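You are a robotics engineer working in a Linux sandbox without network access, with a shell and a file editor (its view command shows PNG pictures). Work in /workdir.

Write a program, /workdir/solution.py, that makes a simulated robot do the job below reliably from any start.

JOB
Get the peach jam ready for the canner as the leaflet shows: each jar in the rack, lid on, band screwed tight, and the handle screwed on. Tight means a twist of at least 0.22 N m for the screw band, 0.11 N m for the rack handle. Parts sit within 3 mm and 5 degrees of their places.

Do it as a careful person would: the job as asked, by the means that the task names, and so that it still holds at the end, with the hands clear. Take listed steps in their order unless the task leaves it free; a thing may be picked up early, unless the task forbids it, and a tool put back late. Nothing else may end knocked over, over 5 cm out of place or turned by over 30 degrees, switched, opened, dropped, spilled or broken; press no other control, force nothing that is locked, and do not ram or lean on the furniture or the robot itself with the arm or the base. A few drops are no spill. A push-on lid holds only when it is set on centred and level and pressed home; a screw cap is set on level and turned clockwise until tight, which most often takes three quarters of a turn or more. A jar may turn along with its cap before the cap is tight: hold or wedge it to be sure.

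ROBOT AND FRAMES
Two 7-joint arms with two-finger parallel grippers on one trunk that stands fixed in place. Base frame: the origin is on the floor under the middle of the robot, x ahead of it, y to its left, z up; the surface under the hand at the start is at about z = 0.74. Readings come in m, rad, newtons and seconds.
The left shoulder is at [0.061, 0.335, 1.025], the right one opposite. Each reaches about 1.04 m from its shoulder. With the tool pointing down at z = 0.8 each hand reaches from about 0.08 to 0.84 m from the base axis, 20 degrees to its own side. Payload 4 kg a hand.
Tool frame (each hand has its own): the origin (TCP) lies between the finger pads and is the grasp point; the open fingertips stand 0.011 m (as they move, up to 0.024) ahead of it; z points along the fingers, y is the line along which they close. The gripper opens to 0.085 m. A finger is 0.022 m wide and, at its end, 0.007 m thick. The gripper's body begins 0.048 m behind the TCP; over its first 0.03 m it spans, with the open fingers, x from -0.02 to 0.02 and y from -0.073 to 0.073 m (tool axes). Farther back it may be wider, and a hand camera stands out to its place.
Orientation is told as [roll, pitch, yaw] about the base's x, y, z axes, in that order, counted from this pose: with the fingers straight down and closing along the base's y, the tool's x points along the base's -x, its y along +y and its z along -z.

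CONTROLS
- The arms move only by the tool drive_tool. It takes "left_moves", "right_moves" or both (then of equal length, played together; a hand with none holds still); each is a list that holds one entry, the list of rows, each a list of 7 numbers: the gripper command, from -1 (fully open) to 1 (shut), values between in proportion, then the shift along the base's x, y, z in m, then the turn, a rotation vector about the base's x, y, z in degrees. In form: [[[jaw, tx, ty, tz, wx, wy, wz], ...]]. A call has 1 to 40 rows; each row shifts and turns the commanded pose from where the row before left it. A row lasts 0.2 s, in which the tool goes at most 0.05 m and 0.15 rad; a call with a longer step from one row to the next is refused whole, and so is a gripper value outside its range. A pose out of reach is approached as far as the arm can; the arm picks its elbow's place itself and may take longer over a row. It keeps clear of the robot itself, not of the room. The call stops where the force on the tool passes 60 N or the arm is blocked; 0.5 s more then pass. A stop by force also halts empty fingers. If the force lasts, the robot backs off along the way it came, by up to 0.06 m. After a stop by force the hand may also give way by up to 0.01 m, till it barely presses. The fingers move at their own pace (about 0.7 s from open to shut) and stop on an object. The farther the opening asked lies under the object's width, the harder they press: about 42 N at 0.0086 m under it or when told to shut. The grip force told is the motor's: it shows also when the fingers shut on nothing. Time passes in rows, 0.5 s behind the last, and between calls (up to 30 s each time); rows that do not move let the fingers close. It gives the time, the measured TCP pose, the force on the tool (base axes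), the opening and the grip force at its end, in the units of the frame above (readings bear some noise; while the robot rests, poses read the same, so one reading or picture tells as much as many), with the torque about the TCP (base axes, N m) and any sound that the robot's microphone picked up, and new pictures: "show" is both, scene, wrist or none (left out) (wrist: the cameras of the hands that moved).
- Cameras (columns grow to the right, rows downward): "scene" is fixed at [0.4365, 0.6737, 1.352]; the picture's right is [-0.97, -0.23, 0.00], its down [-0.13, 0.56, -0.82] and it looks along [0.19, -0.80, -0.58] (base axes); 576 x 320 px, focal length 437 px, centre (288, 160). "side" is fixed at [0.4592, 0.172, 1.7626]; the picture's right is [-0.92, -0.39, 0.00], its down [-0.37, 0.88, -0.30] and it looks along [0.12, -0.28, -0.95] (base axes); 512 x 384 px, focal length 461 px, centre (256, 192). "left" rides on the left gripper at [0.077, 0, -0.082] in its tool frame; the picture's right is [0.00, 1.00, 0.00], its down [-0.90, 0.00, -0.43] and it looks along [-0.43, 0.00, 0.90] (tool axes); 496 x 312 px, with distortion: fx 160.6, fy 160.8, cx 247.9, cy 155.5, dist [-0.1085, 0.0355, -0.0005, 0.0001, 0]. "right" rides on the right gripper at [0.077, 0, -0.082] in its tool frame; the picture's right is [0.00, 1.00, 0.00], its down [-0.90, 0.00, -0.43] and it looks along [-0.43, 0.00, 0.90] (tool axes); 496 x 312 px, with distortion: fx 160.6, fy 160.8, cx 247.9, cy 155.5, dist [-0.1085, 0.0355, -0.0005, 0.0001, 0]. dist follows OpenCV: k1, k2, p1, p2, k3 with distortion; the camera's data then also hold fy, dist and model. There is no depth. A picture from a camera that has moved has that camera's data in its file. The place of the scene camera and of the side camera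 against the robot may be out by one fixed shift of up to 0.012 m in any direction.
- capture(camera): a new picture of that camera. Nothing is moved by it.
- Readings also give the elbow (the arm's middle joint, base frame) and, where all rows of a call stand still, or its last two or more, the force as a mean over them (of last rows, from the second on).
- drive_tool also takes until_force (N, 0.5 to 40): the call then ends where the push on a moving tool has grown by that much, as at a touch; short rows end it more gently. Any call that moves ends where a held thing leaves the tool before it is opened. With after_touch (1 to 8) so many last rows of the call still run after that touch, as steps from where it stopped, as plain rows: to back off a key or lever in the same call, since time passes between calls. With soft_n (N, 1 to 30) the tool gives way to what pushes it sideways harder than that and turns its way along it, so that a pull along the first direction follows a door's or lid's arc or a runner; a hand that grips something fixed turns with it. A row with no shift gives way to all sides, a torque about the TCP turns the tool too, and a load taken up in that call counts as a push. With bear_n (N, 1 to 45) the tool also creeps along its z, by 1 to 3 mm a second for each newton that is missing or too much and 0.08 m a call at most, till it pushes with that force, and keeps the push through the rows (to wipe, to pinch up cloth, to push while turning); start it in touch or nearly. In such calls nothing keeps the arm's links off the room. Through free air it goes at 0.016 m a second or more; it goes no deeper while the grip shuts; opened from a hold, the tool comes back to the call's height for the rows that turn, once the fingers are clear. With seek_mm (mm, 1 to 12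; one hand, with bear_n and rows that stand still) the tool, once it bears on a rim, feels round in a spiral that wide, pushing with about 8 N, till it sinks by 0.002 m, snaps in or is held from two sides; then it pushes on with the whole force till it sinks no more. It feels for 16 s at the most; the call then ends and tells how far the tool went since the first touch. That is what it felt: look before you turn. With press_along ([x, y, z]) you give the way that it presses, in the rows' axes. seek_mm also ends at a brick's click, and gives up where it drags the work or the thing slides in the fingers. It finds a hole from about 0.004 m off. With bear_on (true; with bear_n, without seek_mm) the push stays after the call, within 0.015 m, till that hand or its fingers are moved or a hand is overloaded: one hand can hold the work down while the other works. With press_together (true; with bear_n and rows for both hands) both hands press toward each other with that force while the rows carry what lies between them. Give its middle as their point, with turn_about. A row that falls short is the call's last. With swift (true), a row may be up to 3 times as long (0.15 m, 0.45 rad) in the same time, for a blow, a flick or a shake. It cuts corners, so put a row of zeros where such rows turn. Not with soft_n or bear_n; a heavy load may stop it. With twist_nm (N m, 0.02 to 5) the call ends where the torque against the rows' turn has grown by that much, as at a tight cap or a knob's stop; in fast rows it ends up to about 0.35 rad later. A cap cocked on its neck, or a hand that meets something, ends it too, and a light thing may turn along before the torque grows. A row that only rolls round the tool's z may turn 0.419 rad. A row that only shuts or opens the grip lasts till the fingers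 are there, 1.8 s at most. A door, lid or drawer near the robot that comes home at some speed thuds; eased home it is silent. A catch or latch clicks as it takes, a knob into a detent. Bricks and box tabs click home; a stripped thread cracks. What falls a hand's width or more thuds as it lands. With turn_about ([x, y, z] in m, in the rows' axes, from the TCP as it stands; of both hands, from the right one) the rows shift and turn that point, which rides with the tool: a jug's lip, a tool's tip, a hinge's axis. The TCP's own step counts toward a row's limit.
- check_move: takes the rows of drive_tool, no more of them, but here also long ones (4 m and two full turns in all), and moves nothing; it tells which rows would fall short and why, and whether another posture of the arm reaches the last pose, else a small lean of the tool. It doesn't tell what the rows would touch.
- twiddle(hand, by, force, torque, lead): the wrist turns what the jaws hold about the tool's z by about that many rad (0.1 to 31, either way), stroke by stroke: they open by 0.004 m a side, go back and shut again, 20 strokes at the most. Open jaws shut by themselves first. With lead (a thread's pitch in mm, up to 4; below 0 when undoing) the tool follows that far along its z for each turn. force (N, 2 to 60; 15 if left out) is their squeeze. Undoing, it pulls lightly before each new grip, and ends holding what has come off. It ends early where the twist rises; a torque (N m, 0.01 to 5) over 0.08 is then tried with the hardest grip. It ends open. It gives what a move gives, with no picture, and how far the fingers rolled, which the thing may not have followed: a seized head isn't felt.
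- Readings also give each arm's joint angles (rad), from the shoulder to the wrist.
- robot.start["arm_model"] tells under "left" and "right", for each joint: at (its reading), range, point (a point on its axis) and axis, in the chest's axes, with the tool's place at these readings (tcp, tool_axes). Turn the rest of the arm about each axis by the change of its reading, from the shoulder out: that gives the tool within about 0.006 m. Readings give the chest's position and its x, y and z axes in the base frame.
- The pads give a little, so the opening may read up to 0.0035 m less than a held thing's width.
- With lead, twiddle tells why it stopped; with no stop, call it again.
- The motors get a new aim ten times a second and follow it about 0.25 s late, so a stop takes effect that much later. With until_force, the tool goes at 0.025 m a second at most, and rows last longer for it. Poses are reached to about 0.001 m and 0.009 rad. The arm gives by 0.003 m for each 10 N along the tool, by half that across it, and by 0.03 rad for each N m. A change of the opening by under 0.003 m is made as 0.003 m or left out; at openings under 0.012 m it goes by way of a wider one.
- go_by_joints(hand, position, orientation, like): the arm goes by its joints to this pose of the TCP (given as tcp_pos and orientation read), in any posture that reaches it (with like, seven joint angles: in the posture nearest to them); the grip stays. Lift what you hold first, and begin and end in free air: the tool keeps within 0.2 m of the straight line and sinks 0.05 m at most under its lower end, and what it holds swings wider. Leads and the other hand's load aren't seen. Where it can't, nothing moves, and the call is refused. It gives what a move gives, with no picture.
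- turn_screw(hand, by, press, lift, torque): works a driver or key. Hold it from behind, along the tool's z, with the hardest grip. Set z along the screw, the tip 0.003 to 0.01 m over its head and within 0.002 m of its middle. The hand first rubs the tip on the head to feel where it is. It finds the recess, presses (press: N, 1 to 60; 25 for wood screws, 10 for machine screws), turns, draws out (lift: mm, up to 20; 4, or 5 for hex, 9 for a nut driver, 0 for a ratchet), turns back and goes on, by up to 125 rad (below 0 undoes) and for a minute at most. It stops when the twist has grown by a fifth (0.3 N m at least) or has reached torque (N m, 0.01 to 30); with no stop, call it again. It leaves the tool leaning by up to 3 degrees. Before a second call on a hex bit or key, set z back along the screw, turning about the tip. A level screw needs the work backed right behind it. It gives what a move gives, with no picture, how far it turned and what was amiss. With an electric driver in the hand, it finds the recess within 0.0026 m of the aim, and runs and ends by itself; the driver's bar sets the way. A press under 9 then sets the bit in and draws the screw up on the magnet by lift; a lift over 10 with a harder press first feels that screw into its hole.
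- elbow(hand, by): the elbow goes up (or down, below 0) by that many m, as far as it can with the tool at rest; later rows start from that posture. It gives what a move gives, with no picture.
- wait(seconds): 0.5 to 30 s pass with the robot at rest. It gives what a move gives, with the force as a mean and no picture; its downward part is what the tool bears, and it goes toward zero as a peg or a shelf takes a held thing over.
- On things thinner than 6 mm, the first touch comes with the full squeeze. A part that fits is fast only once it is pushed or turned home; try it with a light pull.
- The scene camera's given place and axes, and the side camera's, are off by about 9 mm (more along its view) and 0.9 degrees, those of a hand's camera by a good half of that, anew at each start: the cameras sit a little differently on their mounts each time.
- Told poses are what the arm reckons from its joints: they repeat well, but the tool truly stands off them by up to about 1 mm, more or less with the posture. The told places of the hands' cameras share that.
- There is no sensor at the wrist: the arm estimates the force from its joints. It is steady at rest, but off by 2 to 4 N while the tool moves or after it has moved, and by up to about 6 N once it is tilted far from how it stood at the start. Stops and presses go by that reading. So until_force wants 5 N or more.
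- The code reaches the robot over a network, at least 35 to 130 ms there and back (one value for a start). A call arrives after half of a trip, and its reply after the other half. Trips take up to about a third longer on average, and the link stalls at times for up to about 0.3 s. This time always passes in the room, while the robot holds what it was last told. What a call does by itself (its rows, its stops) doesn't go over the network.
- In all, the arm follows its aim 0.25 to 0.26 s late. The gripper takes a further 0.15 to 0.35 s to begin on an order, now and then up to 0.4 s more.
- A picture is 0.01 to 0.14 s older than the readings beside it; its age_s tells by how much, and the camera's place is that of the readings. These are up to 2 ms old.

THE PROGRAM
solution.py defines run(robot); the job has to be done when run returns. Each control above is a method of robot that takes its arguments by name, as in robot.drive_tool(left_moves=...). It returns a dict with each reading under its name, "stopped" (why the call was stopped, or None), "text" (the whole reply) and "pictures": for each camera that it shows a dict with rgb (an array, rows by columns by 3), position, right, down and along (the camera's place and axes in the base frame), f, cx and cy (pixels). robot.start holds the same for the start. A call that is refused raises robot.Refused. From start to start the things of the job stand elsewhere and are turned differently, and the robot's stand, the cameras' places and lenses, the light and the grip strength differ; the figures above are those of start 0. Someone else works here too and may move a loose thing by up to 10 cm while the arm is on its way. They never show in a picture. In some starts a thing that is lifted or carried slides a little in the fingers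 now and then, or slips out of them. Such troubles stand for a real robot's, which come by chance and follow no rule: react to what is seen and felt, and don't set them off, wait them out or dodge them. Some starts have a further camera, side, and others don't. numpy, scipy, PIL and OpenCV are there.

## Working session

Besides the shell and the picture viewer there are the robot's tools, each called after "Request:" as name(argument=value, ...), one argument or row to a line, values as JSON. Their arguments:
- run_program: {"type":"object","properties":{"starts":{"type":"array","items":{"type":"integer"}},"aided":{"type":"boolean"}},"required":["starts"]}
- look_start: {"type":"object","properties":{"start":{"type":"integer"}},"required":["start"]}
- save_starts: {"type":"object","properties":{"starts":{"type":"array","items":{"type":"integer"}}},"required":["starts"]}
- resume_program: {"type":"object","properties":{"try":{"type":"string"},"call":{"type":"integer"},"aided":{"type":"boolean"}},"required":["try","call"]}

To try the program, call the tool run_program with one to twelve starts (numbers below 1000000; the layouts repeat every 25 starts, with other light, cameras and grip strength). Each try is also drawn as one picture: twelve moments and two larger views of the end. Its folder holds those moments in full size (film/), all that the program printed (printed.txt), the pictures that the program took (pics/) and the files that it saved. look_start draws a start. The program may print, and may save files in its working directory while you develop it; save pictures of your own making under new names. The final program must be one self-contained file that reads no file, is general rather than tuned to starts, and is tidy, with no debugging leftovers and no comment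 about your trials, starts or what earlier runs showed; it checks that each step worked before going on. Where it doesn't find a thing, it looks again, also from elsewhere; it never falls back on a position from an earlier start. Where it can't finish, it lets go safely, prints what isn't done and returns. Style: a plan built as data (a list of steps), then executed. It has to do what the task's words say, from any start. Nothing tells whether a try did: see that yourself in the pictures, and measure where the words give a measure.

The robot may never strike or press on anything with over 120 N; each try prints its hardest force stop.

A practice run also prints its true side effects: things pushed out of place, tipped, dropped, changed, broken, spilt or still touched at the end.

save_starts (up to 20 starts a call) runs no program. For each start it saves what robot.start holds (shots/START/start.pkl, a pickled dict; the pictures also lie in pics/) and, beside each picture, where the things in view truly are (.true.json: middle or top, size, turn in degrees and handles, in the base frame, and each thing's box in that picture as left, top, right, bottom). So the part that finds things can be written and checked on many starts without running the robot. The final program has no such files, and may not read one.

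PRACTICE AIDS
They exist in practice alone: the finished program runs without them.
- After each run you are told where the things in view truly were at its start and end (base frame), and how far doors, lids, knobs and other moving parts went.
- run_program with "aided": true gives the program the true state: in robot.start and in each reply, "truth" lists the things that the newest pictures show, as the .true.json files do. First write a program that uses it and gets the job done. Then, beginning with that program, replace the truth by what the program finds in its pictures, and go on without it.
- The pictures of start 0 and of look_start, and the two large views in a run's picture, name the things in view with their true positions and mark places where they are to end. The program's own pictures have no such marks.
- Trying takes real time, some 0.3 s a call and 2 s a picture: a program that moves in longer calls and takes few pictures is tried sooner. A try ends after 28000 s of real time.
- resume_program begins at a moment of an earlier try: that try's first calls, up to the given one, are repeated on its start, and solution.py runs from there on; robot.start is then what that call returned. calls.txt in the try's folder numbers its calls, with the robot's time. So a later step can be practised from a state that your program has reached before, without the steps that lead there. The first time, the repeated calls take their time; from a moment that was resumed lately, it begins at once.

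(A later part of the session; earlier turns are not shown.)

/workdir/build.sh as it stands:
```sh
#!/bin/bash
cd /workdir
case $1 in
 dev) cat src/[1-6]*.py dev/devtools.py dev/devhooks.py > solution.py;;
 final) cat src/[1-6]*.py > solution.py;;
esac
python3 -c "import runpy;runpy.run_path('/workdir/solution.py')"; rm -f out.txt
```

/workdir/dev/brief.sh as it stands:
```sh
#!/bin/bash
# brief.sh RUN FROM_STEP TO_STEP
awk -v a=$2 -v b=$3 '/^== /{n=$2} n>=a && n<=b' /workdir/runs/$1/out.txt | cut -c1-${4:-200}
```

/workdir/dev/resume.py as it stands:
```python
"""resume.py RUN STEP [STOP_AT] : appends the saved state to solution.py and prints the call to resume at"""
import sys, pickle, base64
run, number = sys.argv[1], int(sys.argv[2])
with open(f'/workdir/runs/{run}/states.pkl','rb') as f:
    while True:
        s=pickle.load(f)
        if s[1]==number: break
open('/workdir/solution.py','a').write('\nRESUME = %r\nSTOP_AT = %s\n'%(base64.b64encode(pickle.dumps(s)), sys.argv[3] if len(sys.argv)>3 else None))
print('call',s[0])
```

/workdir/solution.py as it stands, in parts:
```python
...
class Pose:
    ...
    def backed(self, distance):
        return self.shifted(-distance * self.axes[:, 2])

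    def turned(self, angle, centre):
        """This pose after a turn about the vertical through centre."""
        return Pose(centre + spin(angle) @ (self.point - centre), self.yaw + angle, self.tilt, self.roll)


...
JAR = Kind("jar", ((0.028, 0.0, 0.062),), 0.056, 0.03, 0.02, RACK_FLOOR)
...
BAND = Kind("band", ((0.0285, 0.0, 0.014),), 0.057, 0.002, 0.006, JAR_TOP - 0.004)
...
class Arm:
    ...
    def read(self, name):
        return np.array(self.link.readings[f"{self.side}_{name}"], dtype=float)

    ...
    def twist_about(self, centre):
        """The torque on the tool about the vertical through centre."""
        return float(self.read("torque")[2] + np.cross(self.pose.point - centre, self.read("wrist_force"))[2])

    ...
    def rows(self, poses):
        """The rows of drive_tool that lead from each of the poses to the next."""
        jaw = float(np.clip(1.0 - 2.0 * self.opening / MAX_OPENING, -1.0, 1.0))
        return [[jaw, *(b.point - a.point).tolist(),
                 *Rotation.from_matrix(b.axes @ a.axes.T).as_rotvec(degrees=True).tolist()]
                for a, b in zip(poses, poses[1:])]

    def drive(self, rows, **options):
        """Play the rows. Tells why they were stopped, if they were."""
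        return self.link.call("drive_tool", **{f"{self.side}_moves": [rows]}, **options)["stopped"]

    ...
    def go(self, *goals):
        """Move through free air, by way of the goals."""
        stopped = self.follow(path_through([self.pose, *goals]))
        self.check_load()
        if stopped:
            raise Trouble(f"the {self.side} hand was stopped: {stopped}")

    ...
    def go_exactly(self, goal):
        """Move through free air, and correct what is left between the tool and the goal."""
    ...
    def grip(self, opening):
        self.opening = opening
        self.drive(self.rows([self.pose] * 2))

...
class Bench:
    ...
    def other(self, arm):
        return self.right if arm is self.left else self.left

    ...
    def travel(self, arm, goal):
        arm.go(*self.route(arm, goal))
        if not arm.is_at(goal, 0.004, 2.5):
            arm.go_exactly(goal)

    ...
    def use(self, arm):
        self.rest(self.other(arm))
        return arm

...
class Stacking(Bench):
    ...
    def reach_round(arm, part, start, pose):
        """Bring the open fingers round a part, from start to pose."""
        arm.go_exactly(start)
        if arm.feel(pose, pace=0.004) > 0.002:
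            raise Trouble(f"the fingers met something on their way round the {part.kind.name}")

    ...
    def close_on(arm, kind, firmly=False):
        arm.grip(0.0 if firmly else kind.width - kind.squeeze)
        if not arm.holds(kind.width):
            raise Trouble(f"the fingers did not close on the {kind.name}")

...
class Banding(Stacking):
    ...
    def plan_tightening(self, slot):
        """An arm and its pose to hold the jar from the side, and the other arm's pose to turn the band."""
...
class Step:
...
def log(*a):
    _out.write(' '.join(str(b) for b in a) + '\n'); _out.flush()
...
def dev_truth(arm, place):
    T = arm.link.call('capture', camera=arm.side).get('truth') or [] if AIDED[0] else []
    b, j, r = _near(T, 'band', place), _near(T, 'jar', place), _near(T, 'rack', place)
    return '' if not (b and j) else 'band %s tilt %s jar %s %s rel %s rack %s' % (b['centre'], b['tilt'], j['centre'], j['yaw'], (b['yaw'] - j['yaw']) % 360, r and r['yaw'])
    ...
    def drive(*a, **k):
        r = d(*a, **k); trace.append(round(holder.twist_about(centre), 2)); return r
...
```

```bash
cd /workdir && dev/brief.sh 024_start13 15 28 190 | head -120; cat runs/024_start13/printed.txt | tail -30
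```

```text
== 15 set the far left band on its jar call 202 t 292.3 cpu 33
     measure pick #57 band 0.93 shift [0.2 0.1 0.0] err [-0.8 -1.2 0.0] lean 0/0
     measure_freely pick #58 band 0.82 shift [-0.0 -0.1 0.0] err [-0.9 -1.3 0.0] lean 0/0
     take right [595.1 -422.3 740.0] [-130.   -9.    0.] w 0.0567
     measure see_seat #59 lid 0.75 shift [0.5 -0.6 0.0] err [-0.8 -1.9 -0.0] lean 0/0
     measure_freely lower #60 band 0.86 shift [0.1 -0.3 0.0] err [-0.7 -1.9 -1.0] lean 0/0
     feel lower short [-1.0] right [-130.   -9.   -0.] F [ 0.3 -0.6 -0.5] w 0.0567
     measure set_down #61 band 0.81 shift [0.2 0.4 0.0] err [-0.5 -1.7 1.0] lean 0/0
== 16 screw the far left band down call 222 t 318.2 cpu 36
     plan_strokes left (0.0, 280.0, 60.0)
     measure see_band #62 band 0.80 shift [0.7 1.5 0.0] err [0.2 -0.2 1.0] lean 0/0
     measure see_band #62 band 0.54 shift [-5.3 2.2 0.0] err [-5.8 0.5 -6.0] lean 0/0
     see_band z 0.821
     measure see_band #63 band 0.26 NONE, prior err [-0.8 -0.2 7.0] lean 0/0
     measure see_band #63 band 0.77 shift [0.4 -0.3 0.0] err [-0.4 -0.6 -0.0] lean 0/0
     see_band z 0.814
== 17 set the far right band on its jar call 246 t 383.9 cpu 37
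     measure pick #64 band 0.90 shift [0.8 0.1 0.0] err [-0.5 -1.4 0.0] lean 0/0
     measure_freely pick #65 band 0.87 shift [-0.4 -0.1 0.0] err [-1.0 -1.5 0.0] lean 0/0
     take right [719.0 -324.5 748.0] [-130.   -9.    0.] w 0.0573
     measure see_seat #66 lid 0.76 shift [0.4 -0.4 0.0] err [-0.3 -2.3 -0.0] lean 0/0
     measure_freely lower #67 band 0.91 shift [0.2 -0.2 0.0] err [-0.9 -1.7 0.3] lean 0/0
     feel lower short [-0.6] right [-130.   -9.    0.] F [0.6 0.2 0.5] w 0.0573
     measure set_down #68 band 0.82 shift [0.3 0.3 0.0] err [-0.3 -0.8 1.0] lean 0/0
== 18 screw the far right band down call 266 t 415.0 cpu 39
     plan_strokes right (-9.0, -70.0, -240.0)
     measure see_band #69 band 0.67 shift [0.2 -0.0 0.0] err [-0.2 -0.8 1.0] lean 0/0
     measure see_band #69 band 0.61 shift [-3.0 -2.0 0.0] err [-3.3 -2.8 -6.0] lean 0/0
     see_band z 0.821
     measure see_band #70 band 0.62 shift [2.5 -1.9 0.0] err [1.3 -3.7 7.0] lean 0/0
     measure see_band #70 band 0.82 shift [0.3 0.7 0.0] err [-0.9 -1.1 -0.0] lean 0/0
     see_band z 0.814
== 19 set the near left band on its jar call 298 t 488.0 cpu 40
     measure pick #71 band 0.94 shift [0.3 0.7 0.0] err [-1.0 -1.3 0.0] lean 0/0
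     measure_freely pick #72 band 0.91 shift [-0.5 -0.1 0.0] err [-1.5 -1.4 0.0] lean 0/0
     take right [738.5 -173.4 748.0] [-230.   -0.   -0.] w 0.0567
     rack #73 shift [-0.0 -0.2] 0.1 err [-1.2 -1.5]
     measure see_seat #73 lid 0.57 shift [-0.2 1.1 0.0] err [-1.9 -0.2 -0.0] lean 0/0
     measure_freely lower #74 band 0.84 shift [-0.6 0.3 0.0] err [-1.0 -0.4 0.2] lean 0/0
     feel lower short [-0.6] right [-230.   -0.   -0.] F [-0.9 -0.4 -1.1] w 0.0567
     measure set_down #75 band 0.88 shift [0.2 -0.5 0.0] err [-0.7 -1.2 1.0] lean 0/0
== 20 screw the near left band down call 318 t 514.7 cpu 41
     plan_strokes right (0.0, -60.0, -280.0)
     measure see_band #76 band 0.80 shift [0.2 -0.3 0.0] err [-0.6 -1.5 1.0] lean 0/0
     measure see_band #76 band 0.65 shift [-4.6 -1.5 0.0] err [-5.3 -2.6 -6.0] lean 0/0
     see_band z 0.821
     measure see_band #77 band 0.60 shift [0.1 -3.7 0.0] err [-1.5 -5.1 7.0] lean 0/0
     measure see_band #77 band 0.83 shift [0.9 1.3 0.0] err [-0.6 -0.2 -0.0] lean 0/0
     see_band z 0.814
== 21 set the near right band on its jar call 341 t 575.6 cpu 42
     measure pick #78 band 0.80 shift [1.6 -0.0 0.0] err [0.2 -0.5 0.0] lean 0/0
     measure_freely pick #79 band 0.81 shift [-0.3 0.3 0.0] err [-0.1 -0.2 0.0] lean 0/0
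     take right [742.9 -250.2 748.0] [-330.   -0.   -0.] w 0.0567
     rack #80 shift [1.6 0.9] -0.3 err [-0.5 -0.6]
     measure see_seat #80 lid 0.75 shift [0.1 -0.8 0.0] err [-0.8 -1.0 -0.0] lean 0/0
     measure_freely lower #81 band 0.85 shift [-0.2 0.2 0.0] err [-0.4 -0.0 0.9] lean 0/0
     feel lower short [-0.7] right [-310.   -0.    0.] F [ 0.5  1.4 -1.9] w 0.0567
     measure set_down #82 band 0.74 shift [-0.5 -0.6 0.0] err [-1.0 -1.0 1.0] lean 0/0
== 22 screw the near right band down call 362 t 603.0 cpu 44
     plan_strokes right (0.0, -60.0, -280.0)
     measure see_band #83 band 0.79 shift [-0.2 -0.2 0.0] err [-1.2 -1.2 1.0] lean 0/0
     measure see_band #83 band 0.66 shift [-4.7 -1.5 0.0] err [-5.7 -2.4 -6.0] lean 0/0
     see_band z 0.821
     measure see_band #84 band 0.66 shift [1.1 -3.3 0.0] err [-1.2 -4.5 7.0] lean 0/0
     measure see_band #84 band 0.77 shift [1.9 1.0 0.0] err [-0.4 -0.1 -0.0] lean 0/0
     see_band z 0.814
== 23 lay the handle ready call 387 t 667.5 cpu 45
     locate_handle see_handle #85 handle  shift [1.1 -1.6 -0.0] err [0.8 2.0 -0.2] lean 91/92
     take right [780.0 -175.9 757.9] [-302.   19.   -0.] w 0.0069
     measure_held_handle see_held_handle #86 handle  shift [-1.9 -1.9 -0.7] err [-1.1 0.2 -0.6] lean 91/92
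     feel lay_handle_down short [0.7] right [-180.   23.   -0.] F [ 0.2  0.4 -0.7] w 0.0069
     locate_handle see_handle #87 handle  shift [0.5 2.0 0.1] err [-0.6 0.2 -0.7] lean 87/87
== 24 tighten the far right band call 403 t 698.9 cpu 47
     plan_tightening right [-258.   44.    0.] [290.  30.   0.]
     twist 0.24 [0.48] F [-0.9 -0.3 -0.8] [-3.1 -0.5  0. ] band [0.702, -0.026, 0.808] tilt 0 jar [0.702, -0.026, 0.78] 159.0 rel 88.0 rack -88.0
== 25 tighten the near right band call 422 t 728.5 cpu 47
     plan_tightening right [-264.   44.    0.] [284.  30.   0.]
     twist 0.06 [0.39] F [-2.6 -1.9 -2.1] [ 0.8  0.5 -1.3] band [0.618, -0.03, 0.807] tilt 0 jar [0.618, -0.03, 0.78] 155.0 rel 190.0 rack -88.0
== 26 tighten the near left band call 442 t 760.3 cpu 48
     plan_tightening left [264.  44.   0.] [-268.   30.    0.]
     twist 0.71 [0.3, 0.61] F [ 2.8 -1.4  1.6] [-2.8 -0.4 -1.3] band [0.615, 0.055, 0.807] tilt 0 jar [0.615, 0.055, 0.78] 156.0 rel 169.0 rack -88.0
== 27 tighten the far left band call 463 t 792.9 cpu 48
     plan_tightening left [258.  44.   0.] [-274.   30.    0.]
     twist 0.62 [0.49] F [1.4 1.4 1.1] [-1.9 -0.9 -1.8] band [0.7, 0.058, 0.807] tilt 0 jar [0.7, 0.058, 0.78] 156.0 rel 78.0 rack -88.0
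== 28 screw the handle on call 482 t 823.1 cpu 48
     locate_handle see_handle #89 handle  shift [-0.3 -0.5 0.1] err [-0.9 -0.5 -0.7] lean 87/87
     take right [691.0 -327.7 758.1] [-180.  -37.    0.] w 0.0069
     measure_held_handle see_held_handle #90 handle  shift [-1.6 -1.0 2.3] err [-2.8 -1.4 0.2] lean 89/87
     measure_held_handle see_held_handle #91 handle  shift [-1.6 0.1 2.1] err [-1.3 -0.2 3.1] lean 1/1
     feel mount_handle short [2.0] right [-30.  53.  -0.] F [0.4 1.8 1.9] w 0.0069
   ! 504 the right tool went since the first touch: [-0.0038, 0.0024, -0.0083]
   ! 504 stopped in row 3 (right hand): it sank and bears again, or is held from two sides; the commanded pose is now the measured one
     rack #92 shift [-2.6 3.0] 0.2 err [0.5 0.0]
     measure screw_handle #92 handle 0.75 shift [-0.5 -0.2 0.0] err [0.0 -0.2 0.0] lean 0/0
   ! 513 fingers rolled: 7.994
   ! 514 fingers rolled: 7.994
   ! 515 fingers rolled: 2.147
   ! 515 stopped: the twist at the wrist rose to the torque asked for
The jars are ready for the canner.
```

```bash
cd /workdir && grep -l -i "crack" runs/*/out.txt runs/*/printed.txt 2>/dev/null; for r in 024_start0 024_start22; do grep -A3 -E "^== 2[4-7]" runs/$r/out.txt | grep twist | cut -c1-200; done; echo; grep -B6 -A3 "does not get to its pose" runs/024_start3/out.txt runs/024_start22/out.txt | cut -c1-260
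```

```text
     twist -0.34 [0.3, 0.67] F [-6.  -1.1  5.5] [-0.3  0.   2.2] band [0.722, -0.061, 0.807] tilt 0 jar [0.722, -0.061, 0.78] 172.0 rel 106.0 rack -91.0
     twist -0.29 [0.43] F [-3.2 -0.4  2.1] [-2.1 -0.1  3.1] band [0.638, -0.058, 0.807] tilt 0 jar [0.638, -0.058, 0.78] 172.0 rel 145.0 rack -91.0
     twist -0.03 [0.8] F [ 2.9 -1.4  2.2] [-1.9 -1.5  0.6] band [0.637, 0.025, 0.808] tilt 0 jar [0.637, 0.025, 0.78] 150.0 rel 170.0 rack -91.0
     twist 0.21 [0.48] F [-0.9  0.8  3.2] [-1.5  0.1 -0.5] band [0.721, 0.023, 0.807] tilt 0 jar [0.721, 0.023, 0.78] 151.0 rel 174.0 rack -91.0
     twist -0.04 [0.53] F [-1.9 -0.7  1.7] [-1.2  2.1  1.7] band [0.717, 0.077, 0.807] tilt 0 jar [0.717, 0.077, 0.78] 156.0 rel 175.0 rack -89.0
     twist -0.24 [0.29, 0.31, 0.05, 0.03, 0.41] F [0.8 0.3 1.8] [-3.8  1.4  4.6] band [0.632, 0.077, 0.807] tilt 0 jar [0.632, 0.077, 0.78] 161.0 rel 168.0 rack -89.0
     twist -0.17 [0.48] F [-0.9 -0.2  2.3] [3.4 0.5 4.2] band [0.63, 0.16, 0.807] tilt 0 jar [0.63, 0.16, 0.78] 152.0 rel 175.0 rack -90.0
     twist 0.14 [0.06, 0.33, 0.4] F [-0.6 -0.3  1.3] [-0.8  0.3  1.7] band [0.715, 0.16, 0.807] tilt 0 jar [0.715, 0.16, 0.78] 155.0 rel 211.0 rack -90.0

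runs/024_start3/out.txt-     measure set_down #83 band 0.75 shift [0.3 -0.1 0.0] err [0.9 -1.2 1.0] lean 0/0
runs/024_start3/out.txt-== 18 screw the far right band down call 306 t 491.4 cpu 57
runs/024_start3/out.txt-     plan_strokes right (0.0, -60.0, -280.0)
runs/024_start3/out.txt-     measure see_band #84 band 0.78 shift [-0.2 0.5 0.0] err [0.7 -0.7 1.0] lean 0/0
runs/024_start3/out.txt-     measure see_band #84 band 0.40 shift [-1.9 0.2 0.0] err [-1.0 -1.0 -6.0] lean 0/0
runs/024_start3/out.txt-     see_band z 0.821
runs/024_start3/out.txt:TROUBLE call 327 the right hand does not get to its pose [('run_down', 1612)]
runs/024_start3/out.txt-     right t 543.1 [0.6276 0.0695 0.8217] [-59.7   0.2   0. ] F [-0.6  2.4  0.5] T [-0.15 -0.31 -0.19] w 0.0708 0.0 j [ 0.6  1.2 -0.2  0.6  0.2  1.4  1.4]
runs/024_start3/out.txt-     survey board [ 0.566  -0.1507  0.753 ] leaflet True missing [0, 0, 0, 0] h[702.5 -289.7] b[643.7 -150.0] b[644.1 -72.2]
runs/024_start3/out.txt-     plan_strokes right (0.0, -60.0, -280.0)
--
runs/024_start3/out.txt-     measure see_seat #101 lid 0.53 shift [-0.4 0.7 0.0] err [0.0 0.6 -0.0] lean 0/0
runs/024_start3/out.txt-     measure_freely lower #102 band 0.69 shift [-0.1 -0.2 0.0] err [0.3 -0.7 -0.6] lean 0/0
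runs/024_start3/out.txt-     feel lower short [4.1] right [-230.   -9.    0.] F [-0.2  1.6 -1.3] w 0.0569
runs/024_start3/out.txt-     measure see_seat #103 lid 0.44 NONE, prior err [41.8 -50.5 -30.0] lean 0/1
runs/024_start3/out.txt-     measure see_seat #104 lid 0.48 shift [-4.2 0.9 0.0] err [68.7 -33.9 -31.0] lean 0/1
runs/024_start3/out.txt-     measure_freely lower #105 band 0.80 shift [0.2 0.0 0.0] err [-0.3 -0.2 -0.0] lean 0/0
runs/024_start3/out.txt:TROUBLE call 439 the right hand does not get to its pose [('fill', 1537), ('set_down', 1518), ('lower', 1510)]
runs/024_start3/out.txt-     right t 763.5 [0.5394 0.084  0.845 ] [-230.    -9.2   -0.4] F [ 6.9 -2.4 16.6] T [ 0.09 -0.66 -0.07] w 0.0564 24.6 j [ 0.9  1.   0.2  1.  -0.   1.2 -1.6]
runs/024_start3/out.txt-     feel put_back short [21.0] right [-229.   -9.    0.] F [-1.3  0.7  1. ] w 0.0557
runs/024_start3/out.txt-     rack #106 shift [-5.4 0.1] -1.1 err [-0.4 1.0]
--
runs/024_start22/out.txt-     twist -0.17 [0.48] F [-0.9 -0.2  2.3] [3.4 0.5 4.2] band [0.63, 0.16, 0.807] tilt 0 jar [0.63, 0.16, 0.78] 152.0 rel 175.0 rack -90.0
runs/024_start22/out.txt-== 27 tighten the far left band call 542 t 958.8 cpu 77
runs/024_start22/out.txt-     plan_tightening left [264.  44.   0.] [-268.   42.    0.]
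runs/024_start22/out.txt-     twist 0.14 [0.06, 0.33, 0.4] F [-0.6 -0.3  1.3] [-0.8  0.3  1.7] band [0.715, 0.16, 0.807] tilt 0 jar [0.715, 0.16, 0.78] 155.0 rel 211.0 rack -90.0
runs/024_start22/out.txt-== 28 screw the handle on call 562 t 993.6 cpu 78
runs/024_start22/out.txt-     locate_handle see_handle #114 handle  shift [-0.2 -0.1 0.0] err [1.6 -1.4 0.2] lean 87/87
runs/024_start22/out.txt:TROUBLE call 572 the left hand does not get to its pose [('screw_handle', 1857), ('mount_handle', 1822), ('take_handle', 1781), ('reach_round', 1405)]
runs/024_start22/out.txt-     left t 1018.2 [ 0.7259 -0.1389  0.799 ] [103.7 -36.8  -0.2] F [-2.   0.3  1. ] T [ 0.16 -0.2   0.24] w 0.0244 0.1 j [ 0.3  1.3 -0.6  0.7  0.   0.8  1. ]
runs/024_start22/out.txt-     rack #115 shift [-1.9 0.5] 0.3 err [-0.8 -0.4]
runs/024_start22/out.txt-     survey board [ 0.6722 -0.1654  0.753 ] leaflet True missing [0, 0, 0, 0] h[746.9 -230.0]
```

```bash
cd /workdir && for i in 004 005 006 007 008 009 010 011 012 013 014 015 016 017 018 019; do d=$(ls -d runs/${i}_* 2>/dev/null | head -1); [ -f $d/out.txt ] && echo $d $(wc -l < $d/out.txt); done; cat dev/e6.py dev/e7.py | cut -c1-220
```

```text
runs/006_start3 64
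runs/007_start3 29
runs/008_start3 27
runs/009_start3 26
runs/010_start3 38
runs/011_start3 12
runs/012_start3 53
runs/013_start3 6
runs/014_start3 26
runs/015_start3 11
runs/016_start3 26
runs/017_start3 2
runs/018_start3 33
runs/019_start3 30
def run(robot):
    x=X(robot); x.jaw['right']=jaw_of(0.066)
    h='right'
    c=np.array([0.5485,0.0830])
    for i in range(2): x.drive(h,[[x.jaw[h],0,0,0,0,0,15.25]]*9)
    x.fine(h,[*c,0.87],down(20)); x.show(h,'back')
    def series(tag,n=8,a=-4,**k):
        T=[]
        for i in range(n):
            rep=x.drive(h,[[x.jaw[h],0,0,0,0,0,a/2]]*2+[[x.jaw[h],0,0,0,0,0,0]]*2,**k); T.append(rep[h+'_torque'][2])
        print(tag,T,np.mean(T).round(3),np.std(T).round(3),'Fz',rep[h+'_wrist_force'][2],'z',rep[h+'_tcp_pos'][2])
    def probe(tag,**k):
        o=[]
        for tw in(0.05,0.1,0.15,0.2,0.3):
            x.drive(h,[[x.jaw[h],0,0,0,0,0,1.5]],**k)
            y0=x.last[h+'_orientation'][2]
            rep=x.drive(h,[[x.jaw[h],0,0,0,0,0,-1.5]]*8,twist_nm=tw,**k)
            o.append((tw,bool(rep['stopped']),round(np.degrees(rep[h+'_orientation'][2]-y0),1),rep[h+'_torque'][2]))
            if rep['stopped'] and tw==0.05: x.say(rep)
        print(tag,o)
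    series('air cw'); series('air ccw',a=4); probe('air')
    x.fine(h,[*c,0.8245],down(20)); x.grip(h,0.0); x.show(h,'grip')
    series('F0'); tr(x,c,('jam jar','band'))
    series('F10',bear_n=10); tr(x,c,('jam jar','band'))
    series('F18',bear_n=18); tr(x,c,('jam jar','band'))
    probe('F18',bear_n=18); tr(x,c,('jam jar','band'))
    x.grip(h,0.066); x.fine(h,[*c,0.8245],None or x.pose(h)[1])
    rep=x.take(robot.twiddle(hand=h,by=1.5,force=25,torque=0.3,lead=4)); x.say(rep); x.show(h);tr(x,c,('jam jar','band'))
    x.jaw[h]=jaw_of(0.066)
    x.move(h,[*c,0.87],None)
    # finger tips on the top face
    x.drive(h,[[x.jaw[h],0,0,0,0,0,15]]*9)
    x.grip(h,0.042); x.fine(h,[*c,0.842],x.pose(h)[1])
    x.move(h,[*c,0.83],None,step=0.002,until_force=6); x.show(h,'top')
    for F in(20,32,45):
        series('top%d'%F,bear_n=F); tr(x,c,('jam jar','band','canning rack'))
    x.move(h,[*c,0.87],None)
def run(robot):
    x=X(robot); x.jaw['right']=jaw_of(0.066)
    h='right'
    c=np.array([0.5485,0.0830])
    for i in range(2): x.drive(h,[[x.jaw[h],0,0,0,0,0,15.25]]*9)
    x.fine(h,[*c,0.87],down(20))
    o=[]
    for k in range(8):
        y0=x.last[h+'_orientation'][2]
        rep=x.drive(h,[[x.jaw[h],0,0,0,0,0,-2]]*15,twist_nm=0.05+0.05*(k%2)); o.append((bool(rep['stopped']),float(round(np.degrees(rep[h+'_orientation'][2]-y0),1))))
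        x.move(h,[*c,0.87],down(20-10*k))
    print('air',o)
    def centre():
        x.take(x.r.capture(camera='side'))
        t=min(x.things('band'),key=lambda t:np.linalg.norm(np.array(t['centre'][:2])-c)); return np.array(t['centre'][:2])
    for w,F,tws in((0.040,30,(0.2,0.25,0.3)),(0.040,40,(0.3,0.35,0.4)),(0.036,45,(0.35,0.4))):
      for tw in tws:
        c=centre()
        x.move(h,[*c,0.85],down(-40),jaw=jaw_of(w),still=3); x.fine(h,[*c,0.840],down(-40))
        x.drive(h,[[x.jaw[h],0,0,0,0,0,0]]*8,bear_n=F); x.show(h,'press %s %s'%(w,F))
        rep=x.drive(h,[[x.jaw[h],0,0,0,0,0,-1.5]]*14,bear_n=F,twist_nm=tw); x.show(h,'  turn %s'%tw)
        x.move(h,x.pose(h)[0]+[0,0,0.012],None); tr(x,c,('jam jar','band','canning rack'))
    for F,tw in((22,0.2),(26,0.22),(30,0.25),(34,0.3)):
        c=centre()
        x.move(h,[*c,0.85],down(-40),jaw=jaw_of(0.066),still=3); x.fine(h,[*c,0.827],down(-40)); x.grip(h,0)
        x.drive(h,[[x.jaw[h],0,0,0,0,0,0]]*5,bear_n=F); x.show(h,'side %s'%(F))
        rep=x.drive(h,[[x.jaw[h],0,0,0,0,0,-1.5]]*10,bear_n=F,twist_nm=tw); x.show(h,'  turn %s'%tw)
        x.grip(h,0.066); x.move(h,[*c,0.85],None); tr(x,c,('jam jar','band','canning rack'))
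```

```bash
cd /workdir && for i in 016 018 019; do echo "#### $i"; cut -c1-230 runs/${i}_start3/out.txt; done; cat dev/e9.py | cut -c1-200
```

```text
#### 016
at left t 267.8 [0.5941 0.1162 0.8837] [180.3  -0.2  -0.2] F [ 0.3  0.  -0.3] T [ 0.02  0.   -0.07] w 0.0499 0.2 
     [([0.594, 0.116, 0.757], -97.0, 0), ([0.594, 0.116, 0.821], -163.0, 0)]
   | ['fingers rolled: 3.002', 'strokes: 2']
tw left t 277.9 [0.5941 0.1164 0.8833] [8.3 0.2 0. ] F [ 1.3 -0.3  0.6] T [ 0.2   0.22 -0.08] w 0.0468 0.0 
     [([0.594, 0.116, 0.757], -97.0, 0), ([0.594, 0.116, 0.821], 25.0, 0)]
   | ['fingers rolled: 3.002', 'strokes: 3']
tw left t 303.1 [0.5938 0.1168 0.8832] [16.4  0.2 -0.4] F [0.4 0.6 0.1] T [-0.12  0.11 -0.09] w 0.0468 0.0 
     [([0.594, 0.116, 0.757], -97.0, 0), ([0.594, 0.116, 0.82], -147.0, 0)]
   | ['fingers rolled: 3.002', 'strokes: 3']
tw left t 328.9 [0.5943 0.1171 0.8832] [24.4  0.4 -1.1] F [ 0.6 -1.2 -0.8] T [ 0.3  -0.04 -0.09] w 0.0461 0.1 
     [([0.594, 0.116, 0.757], -97.0, 0), ([0.594, 0.116, 0.82], 41.0, 0)]
   | ['fingers rolled: 3.002', 'strokes: 2']
tw left t 347.4 [0.5938 0.1176 0.8828] [332.7   1.   -1.3] F [ 0.7 -0.4 -0.5] T [ 0.18  0.07 -0.1 ] w 0.0473 0.1 
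     [([0.594, 0.116, 0.757], -97.0, 0), ([0.594, 0.116, 0.819], -130.0, 0)]
   | ['fingers rolled: 3.002', 'strokes: 3']
tw left t 372.7 [0.5937 0.1171 0.8829] [340.3   0.7  -1.3] F [ 1.4 -0.5  1.1] T [ 0.37  0.26 -0.22] w 0.0473 0.1 
     [([0.594, 0.116, 0.757], -97.0, 0), ([0.594, 0.116, 0.819], 58.0, 0)]
   | ['fingers rolled: 3.002', 'strokes: 3']
tw left t 398.6 [0.5943 0.1169 0.8823] [348.2   0.2  -1.4] F [0.  0.9 1.1] T [ 0.22 -0.18 -0.36] w 0.0473 0.1 
     [([0.594, 0.116, 0.757], -97.0, 0), ([0.594, 0.116, 0.818], -114.0, 0)]
   | ['fingers rolled: 0.541', 'strokes: 2', 'stopped: the twist at the wrist rose to the torque asked for']
tw left t 422.2 [0.5948 0.1163 0.8827] [119.5  -1.3   1.4] F [ 1.  -0.2 -1. ] T [ 0.    0.3  -0.05] w 0.0473 0.1 the twist at the wrist rose to the torque asked for
     [([0.593, 0.116, 0.757], -99.0, 0), ([0.593, 0.116, 0.818], -163.0, 0)]
   | ['fingers rolled: 0.035', 'strokes: 2', 'stopped: the twist at the wrist rose to the torque asked for']
tw left t 434.8 [0.5951 0.1164 0.8827] [111.9  -1.4   1.2] F [ 1.3  0.1 -0.3] T [ 0.16  0.13 -0.11] w 0.0473 0.1 the twist at the wrist rose to the torque asked for
     [([0.594, 0.117, 0.757], -107.0, 0), ([0.594, 0.117, 0.818], -171.0, 0)]
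#### 018
 left t 398.7 [0.5942 0.1169 0.8824] [-11.8   0.2  -1.4] F [-0.1  0.8  1.1] T [ 0.24 -0.19 -0.36] w 0.0473 0.1 
[-0.005  0.901 -0.787  1.243  0.607  1.225  2.571]
grip left t 406.6 [0.5943 0.1164 0.8829] [167.8   0.2   0.2] F [2.6 0.1 0.5] T [ 0.33  0.12 -0.11] w 0.0317 42.1 
165.6 -0.14 [2.6 0.2 0.7] 0.0317  []
163.0 -0.06 [1.9 1.6 0.6] 0.0317 [-97.0, -119.0] []
160.5 -0.21 [3.  1.1 0.7] 0.0317  []
157.9 -0.1 [3.6 0.6 0. ] 0.0317 [-97.0, -125.0] []
155.5 -0.19 [ 2.5 -0.6 -1.5] 0.0317  []
152.9 -0.19 [-1.2  1.2 -2.3] 0.0317 [-97.0, -130.0] []
150.4 -0.22 [ 0.3 -0.3 -2.7] 0.0317  []
148.2 -0.22 [ 0.3 -1.4 -2.9] 0.0317 [-97.0, -134.0] []
145.5 -0.08 [ 2.9 -2.4 -3.5] 0.0317  []
143.0 -0.11 [ 1.4 -2.  -3.2] 0.0317 [-97.0, -140.0] []
140.6 -0.13 [ 0.9 -1.6 -3.8] 0.0317  []
138.2 -0.11 [ 0.9 -1.9 -2.7] 0.0317 [-97.0, -144.0] []
135.8 -0.17 [ 0.9 -0.8 -5.4] 0.0317  []
133.2 -0.18 [ 0.2 -1.3 -6.4] 0.0317 [-100.0, -149.0] []
130.7 -0.22 [ 1.6  0.8 -6.4] 0.0317  []
128.1 0.01 [ 1.8  0.7 -6.2] 0.0317 [-105.0, -154.0] []
125.5 -0.05 [ 1.   0.5 -8.9] 0.0317  []
123.0 -0.01 [ 1.5  0.3 -7.8] 0.0317 [-110.0, -160.0] []
120.7 -0.16 [ 0.6  0.6 -8.1] 0.0317  []
118.0 -0.02 [ 0.9  0.2 -8.3] 0.0317 [-115.0, -165.0] []
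115.5 -0.13 [ 0.6  0.1 -7.9] 0.0317  []
112.8 -0.11 [ 0.   0.2 -8.4] 0.0317 [-120.0, -170.0] []
110.5 -0.2 [ 0.6 -0.5 -8.7] 0.0317  []
108.0 -0.18 [ 0.7 -0.5 -9.1] 0.0317 [-125.0, -175.0] []
105.3 0.08 [ 0.6 -0.6 -9.4] 0.0317  []
103.0 -0.2 [-0.3 -0.9 -9.1] 0.0317 [-130.0, -180.0] []
100.3 -0.1 [ 2.  -0.9 -7.3] 0.0317  []
98.1 -0.34 [ 0.8 -1.2 -8.8] 0.0317 [-135.0, 176.0] []
95.7 -0.12 [-0.5 -1.5 -8.7] 0.0317  []
93.0 -0.25 [ 0.  -0.4 -8. ] 0.0317 [-140.0, 170.0] []
#### 019
grip left t 406.6 [0.5943 0.1164 0.8829] [167.8   0.2   0.2] F [2.6 0.1 0.5] T [ 0.33  0.12 -0.11] w 0.0317 42.1 
2 164.3 -0.14 [1.9 1.3 1.5] 0.8828 [-97.0, -118.0] -21.0 []
2 160.1 -0.15 [0.5 1.4 2. ] 0.8828 [-97.0, -122.0] -25.0 []
2 155.8 0.19 [0.7 1.2 2.4] 0.8828 [-97.0, -126.0] -29.0 []
2 152.2 -0.07 [1.4 0.7 2.7] 0.8828 [-97.0, -130.0] -33.0 []
2 147.9 -0.19 [0.8 0.  1.3] 0.8827 [-97.0, -134.0] -37.0 []
2 143.9 0.0 [0.1 0.6 0.9] 0.8827 [-97.0, -138.0] -41.0 []
2 140.1 -0.19 [0.8 0.3 1. ] 0.8827 [-97.0, -142.0] -45.0 []
2 136.1 0.16 [-0.2  1.   1.8] 0.8826 [-97.0, -147.0] -50.0 []
2 132.3 0.12 [0.6 0.  2.4] 0.8826 [-97.0, -151.0] -54.0 []
2 128.4 0.02 [ 1.5 -0.2  0.4] 0.8826 [-97.0, -155.0] -58.0 []
2 124.3 0.08 [ 1.1 -0.2  0.9] 0.8826 [-97.0, -159.0] -62.0 []
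2 120.6 0.15 [ 0.8 -0.1  2.7] 0.8825 [-97.0, -163.0] -66.0 []
2 116.8 0.2 [ 0.9 -0.8  1.4] 0.8825 [-101.0, -166.0] -65.0 []
2 112.8 0.33 [ 1.6 -0.3  2.3] 0.8824 [-105.0, -170.0] -65.0 []
9 109.1 0.26 [-1.4  0.9 10.3] 0.8825 [-106.0, -172.0] -66.0 []
9 104.8 0.47 [-0.3 -0.1  8.9] 0.8822 [-107.0, -173.0] -66.0 []
9 101.2 0.52 [ 0.7 -1.3  8.6] 0.882 [-109.0, -175.0] -66.0 []
9 97.0 0.53 [ 0.8 -0.7 10.1] 0.8815 [-111.0, -177.0] -66.0 []
9 92.9 0.26 [ 0.1 -0.7  9.3] 0.8812 [-112.0, -177.0] -65.0 []
9 88.8 0.25 [0.1 0.  8.8] 0.881 [-112.0, -177.0] -65.0 []
18 84.9 0.36 [-1.1  0.8 17. ] 0.8806 [-112.0, -177.0] -65.0 []
18 81.2 0.43 [-0.8 -0.3 17.2] 0.8803 [-112.0, -177.0] -65.0 []
18 76.8 0.47 [-2.6  0.4 18.6] 0.8798 [-112.0, -177.0] -65.0 []
18 72.7 0.28 [-1.5  0.7 17.9] 0.8789 [-112.0, -178.0] -66.0 []
18 69.1 0.49 [-1.5  1.2 17.6] 0.8784 [-112.0, -178.0] -66.0 []
18 64.7 0.51 [-2.  -0.2 17.7] 0.878 [-112.0, -178.0] -66.0 []
18 61.1 0.53 [-0.6  0.  17.3] 0.8776 [-112.0, -178.0] -66.0 []
18 56.6 0.35 [-0.4 -0.5 18. ] 0.8768 [-112.0, -178.0] -66.0 []
18 52.7 0.31 [-0.5  0.5 18.4] 0.8763 [-112.0, -178.0] -66.0 []
def run(robot):
    x=X(robot); x.jaw['left']=jaw_of(0.068); x.jaw['right']=1
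    c=np.array([0.5487,0.0825]); H,T='right','left'
    b=25
    def at(y): R=lean(y,b); return np.r_[c,0.806]-R@np.array([0,0,tipahead(0.057)]),R
    p,R=x.pose(T); x.move(T,p+[0,0.0,0.04],R)
    for w,sg,n in((0.053,1,8),(0.053,-1,12),(0.051,-1,7),(0.0,-1,8),(0.0,-1,8)):
        p,R=at(-60 if sg<0 else -85)
        x.move(T,p+[0,0,0.03],R,jaw=jaw_of(0.068)); x.fine(T,p,R); x.show(T,'at')
        x.grip(T,w); x.show(T,'grip')
        for i in range(n):
            p,R=x.pose(T)
            rep=x.drive(T,[[x.jaw[T],0,0,0,0,0,1.5*sg]]*2+[[x.jaw[T],0,0,0,0,0,0]]*2,turn_about=(np.r_[c,0.807]-p).tolist())
            x.take(x.r.capture(camera='left'))
            g=lambda n:min(x.things(n),key=lambda t:np.linalg.norm(np.array(t['centre'][:2])-c))
            F=np.array(rep[T+'_wrist_force']);d=np.array(rep[T+'_tcp_pos'])-np.r_[c,0.807]
            print('  yaw %.1f Tz %.2f (axis %.2f) holder %.2f F %s rel %d jar %d'%(np.degrees(rep[T+'_orientation'][2]),rep[T+'_torque'][2],rep[T+'_torque'][2]+np.cross(d,F)[2],rep[H+'_torque'][2],F,(
        x.grip(T,0.068); p,R=x.pose(T); x.move(T,p+[0,0.0,0.03],R)
```

```bash
cd /workdir && cat > dev/x2.py <<'E'

def _x_tighten(self, slot):
    jar, _, band = self.scene.stacks[slot]
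    holder, hold, grasp = self.plan_tightening(slot)
    turner = self.other(holder); c = band.foot
    holder.opening = turner.opening = 0.066
    def rd(tag, truth=True):
        log('   ', tag, 'H %.2f T %.2f' % (holder.twist_about(c), turner.twist_about(c)), 'yawH %.2f yawT %.2f' % (holder.pose.yaw, turner.pose.yaw), 'FH', holder.read('wrist_force'), 'FT', turner.read('wrist_force'), dev_truth(turner, c).split('] ')[-1] if truth else '')
    self.travel(self.use(holder), hold.backed(0.05))
    self.reach_round(holder, jar, hold.backed(0.035), hold); rd('holder there', False)
    self.close_on(holder, JAR, firmly=True); rd('holder shut', False)
    self.travel(turner, grasp.backed(0.05))
    self.reach_round(turner, band, grasp.backed(0.022), grasp); 
    turner.drive(turner.rows([turner.pose] * 3)); rd('turner there')
    for stroke in range({3: 3, 2: 2, 1: 1, 0: 1}[slot]):
        self.close_on(turner, BAND, firmly=True)
        turner.drive(turner.rows([turner.pose] * 3)); rd('turner shut')
        pose = turner.pose
        for k in range(8 if slot > 0 else 3):
            after = pose.turned(-2.0, c)
            turner.drive(turner.rows([pose, after, after, after])); pose = after; rd('  step %d' % k)
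        turner.grip(0.066); turner.drive(turner.rows([turner.pose] * 3)); rd('turner open')
        turner.go_exactly(grasp)
    turner.go(turner.pose.backed(0.05))
    holder.grip(0.066); rd('holder open', False)
    holder.go(holder.pose.backed(0.05))
Banding.tighten = _x_tighten
E
./build.sh dev && python3 dev/resume.py 024_start13 24 28 && cat dev/x2.py >> solution.py
```

```text
call 403
```

Request:
resume_program(
  try="024_start13",
  call=403,
  aided=true,
)

```text
start 13: the program ran to its end; ended at 940 s after 231 calls; force stops 0; side effects: none; picture: runs/026_start13/film.png
truly, at the start (base frame, m): small canning rack middle [0.695, 0.015, 0.757], turned -90.0 degrees; little peach jam jar middle [0.691, 0.295, 0.775], turned -85.0 degrees; flat canning lid middle [0.587, -0.172, 0.763], turned -90.0 degrees; little peach jam jar middle [0.699, 0.205, 0.775], turned -85.0 degrees; flat canning lid middle [0.587, -0.25, 0.763], turned -90.0 degrees; little peach jam jar middle [0.601, 0.288, 0.775], turned -85.0 degrees; flat canning lid middle [0.665, -0.172, 0.763], turned -90.0 degrees; little peach jam jar middle [0.608, 0.197, 0.775], turned -85.0 degrees; flat canning lid middle [0.665, -0.25, 0.763], turned -90.0 degrees; screw band middle [0.596, -0.421, 0.747], turned 176.0 degrees; screw band middle [0.72, -0.323, 0.755], turned -173.0 degrees; screw band middle [0.74, -0.172, 0.755], turned -91.0 degrees; screw band middle [0.743, -0.25, 0.755], turned -90.0 degrees; rack handle middle [0.809, -0.13, 0.757], turned 145.0 degrees; lid drying board middle [0.665, -0.25, 0.753], turned -90.0 degrees; blue enamel jar tray middle [0.65, 0.246, 0.745], turned -85.0 degrees
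truly, at the end (base frame, m): small canning rack middle [0.659, 0.014, 0.757], turned -88.0 degrees; little peach jam jar middle [0.616, 0.054, 0.78], turned 155.0 degrees; flat canning lid middle [0.7, 0.058, 0.811], turned 151.0 degrees; little peach jam jar middle [0.619, -0.029, 0.78], turned 155.0 degrees; flat canning lid middle [0.703, -0.026, 0.811], turned 152.0 degrees; little peach jam jar middle [0.7, 0.058, 0.78], turned 157.0 degrees; flat canning lid middle [0.619, -0.03, 0.811], turned 146.0 degrees; little peach jam jar middle [0.703, -0.026, 0.78], turned 159.0 degrees; flat canning lid middle [0.615, 0.054, 0.811], turned 149.0 degrees; screw band middle [0.7, 0.058, 0.807], turned -127.0 degrees; screw band middle [0.703, -0.026, 0.807], turned -117.0 degrees; screw band middle [0.616, 0.054, 0.807], turned -40.0 degrees; screw band middle [0.619, -0.029, 0.807], turned -17.0 degrees; rack handle middle [0.635, -0.327, 0.762], turned -87.0 degrees; water bottle middle [0.65, 0.71, 0.906], turned 90.0 degrees; pill dish middle [0.37, 0.73, 0.81], turned 0.0 degrees
The jars are ready for the canner.
```

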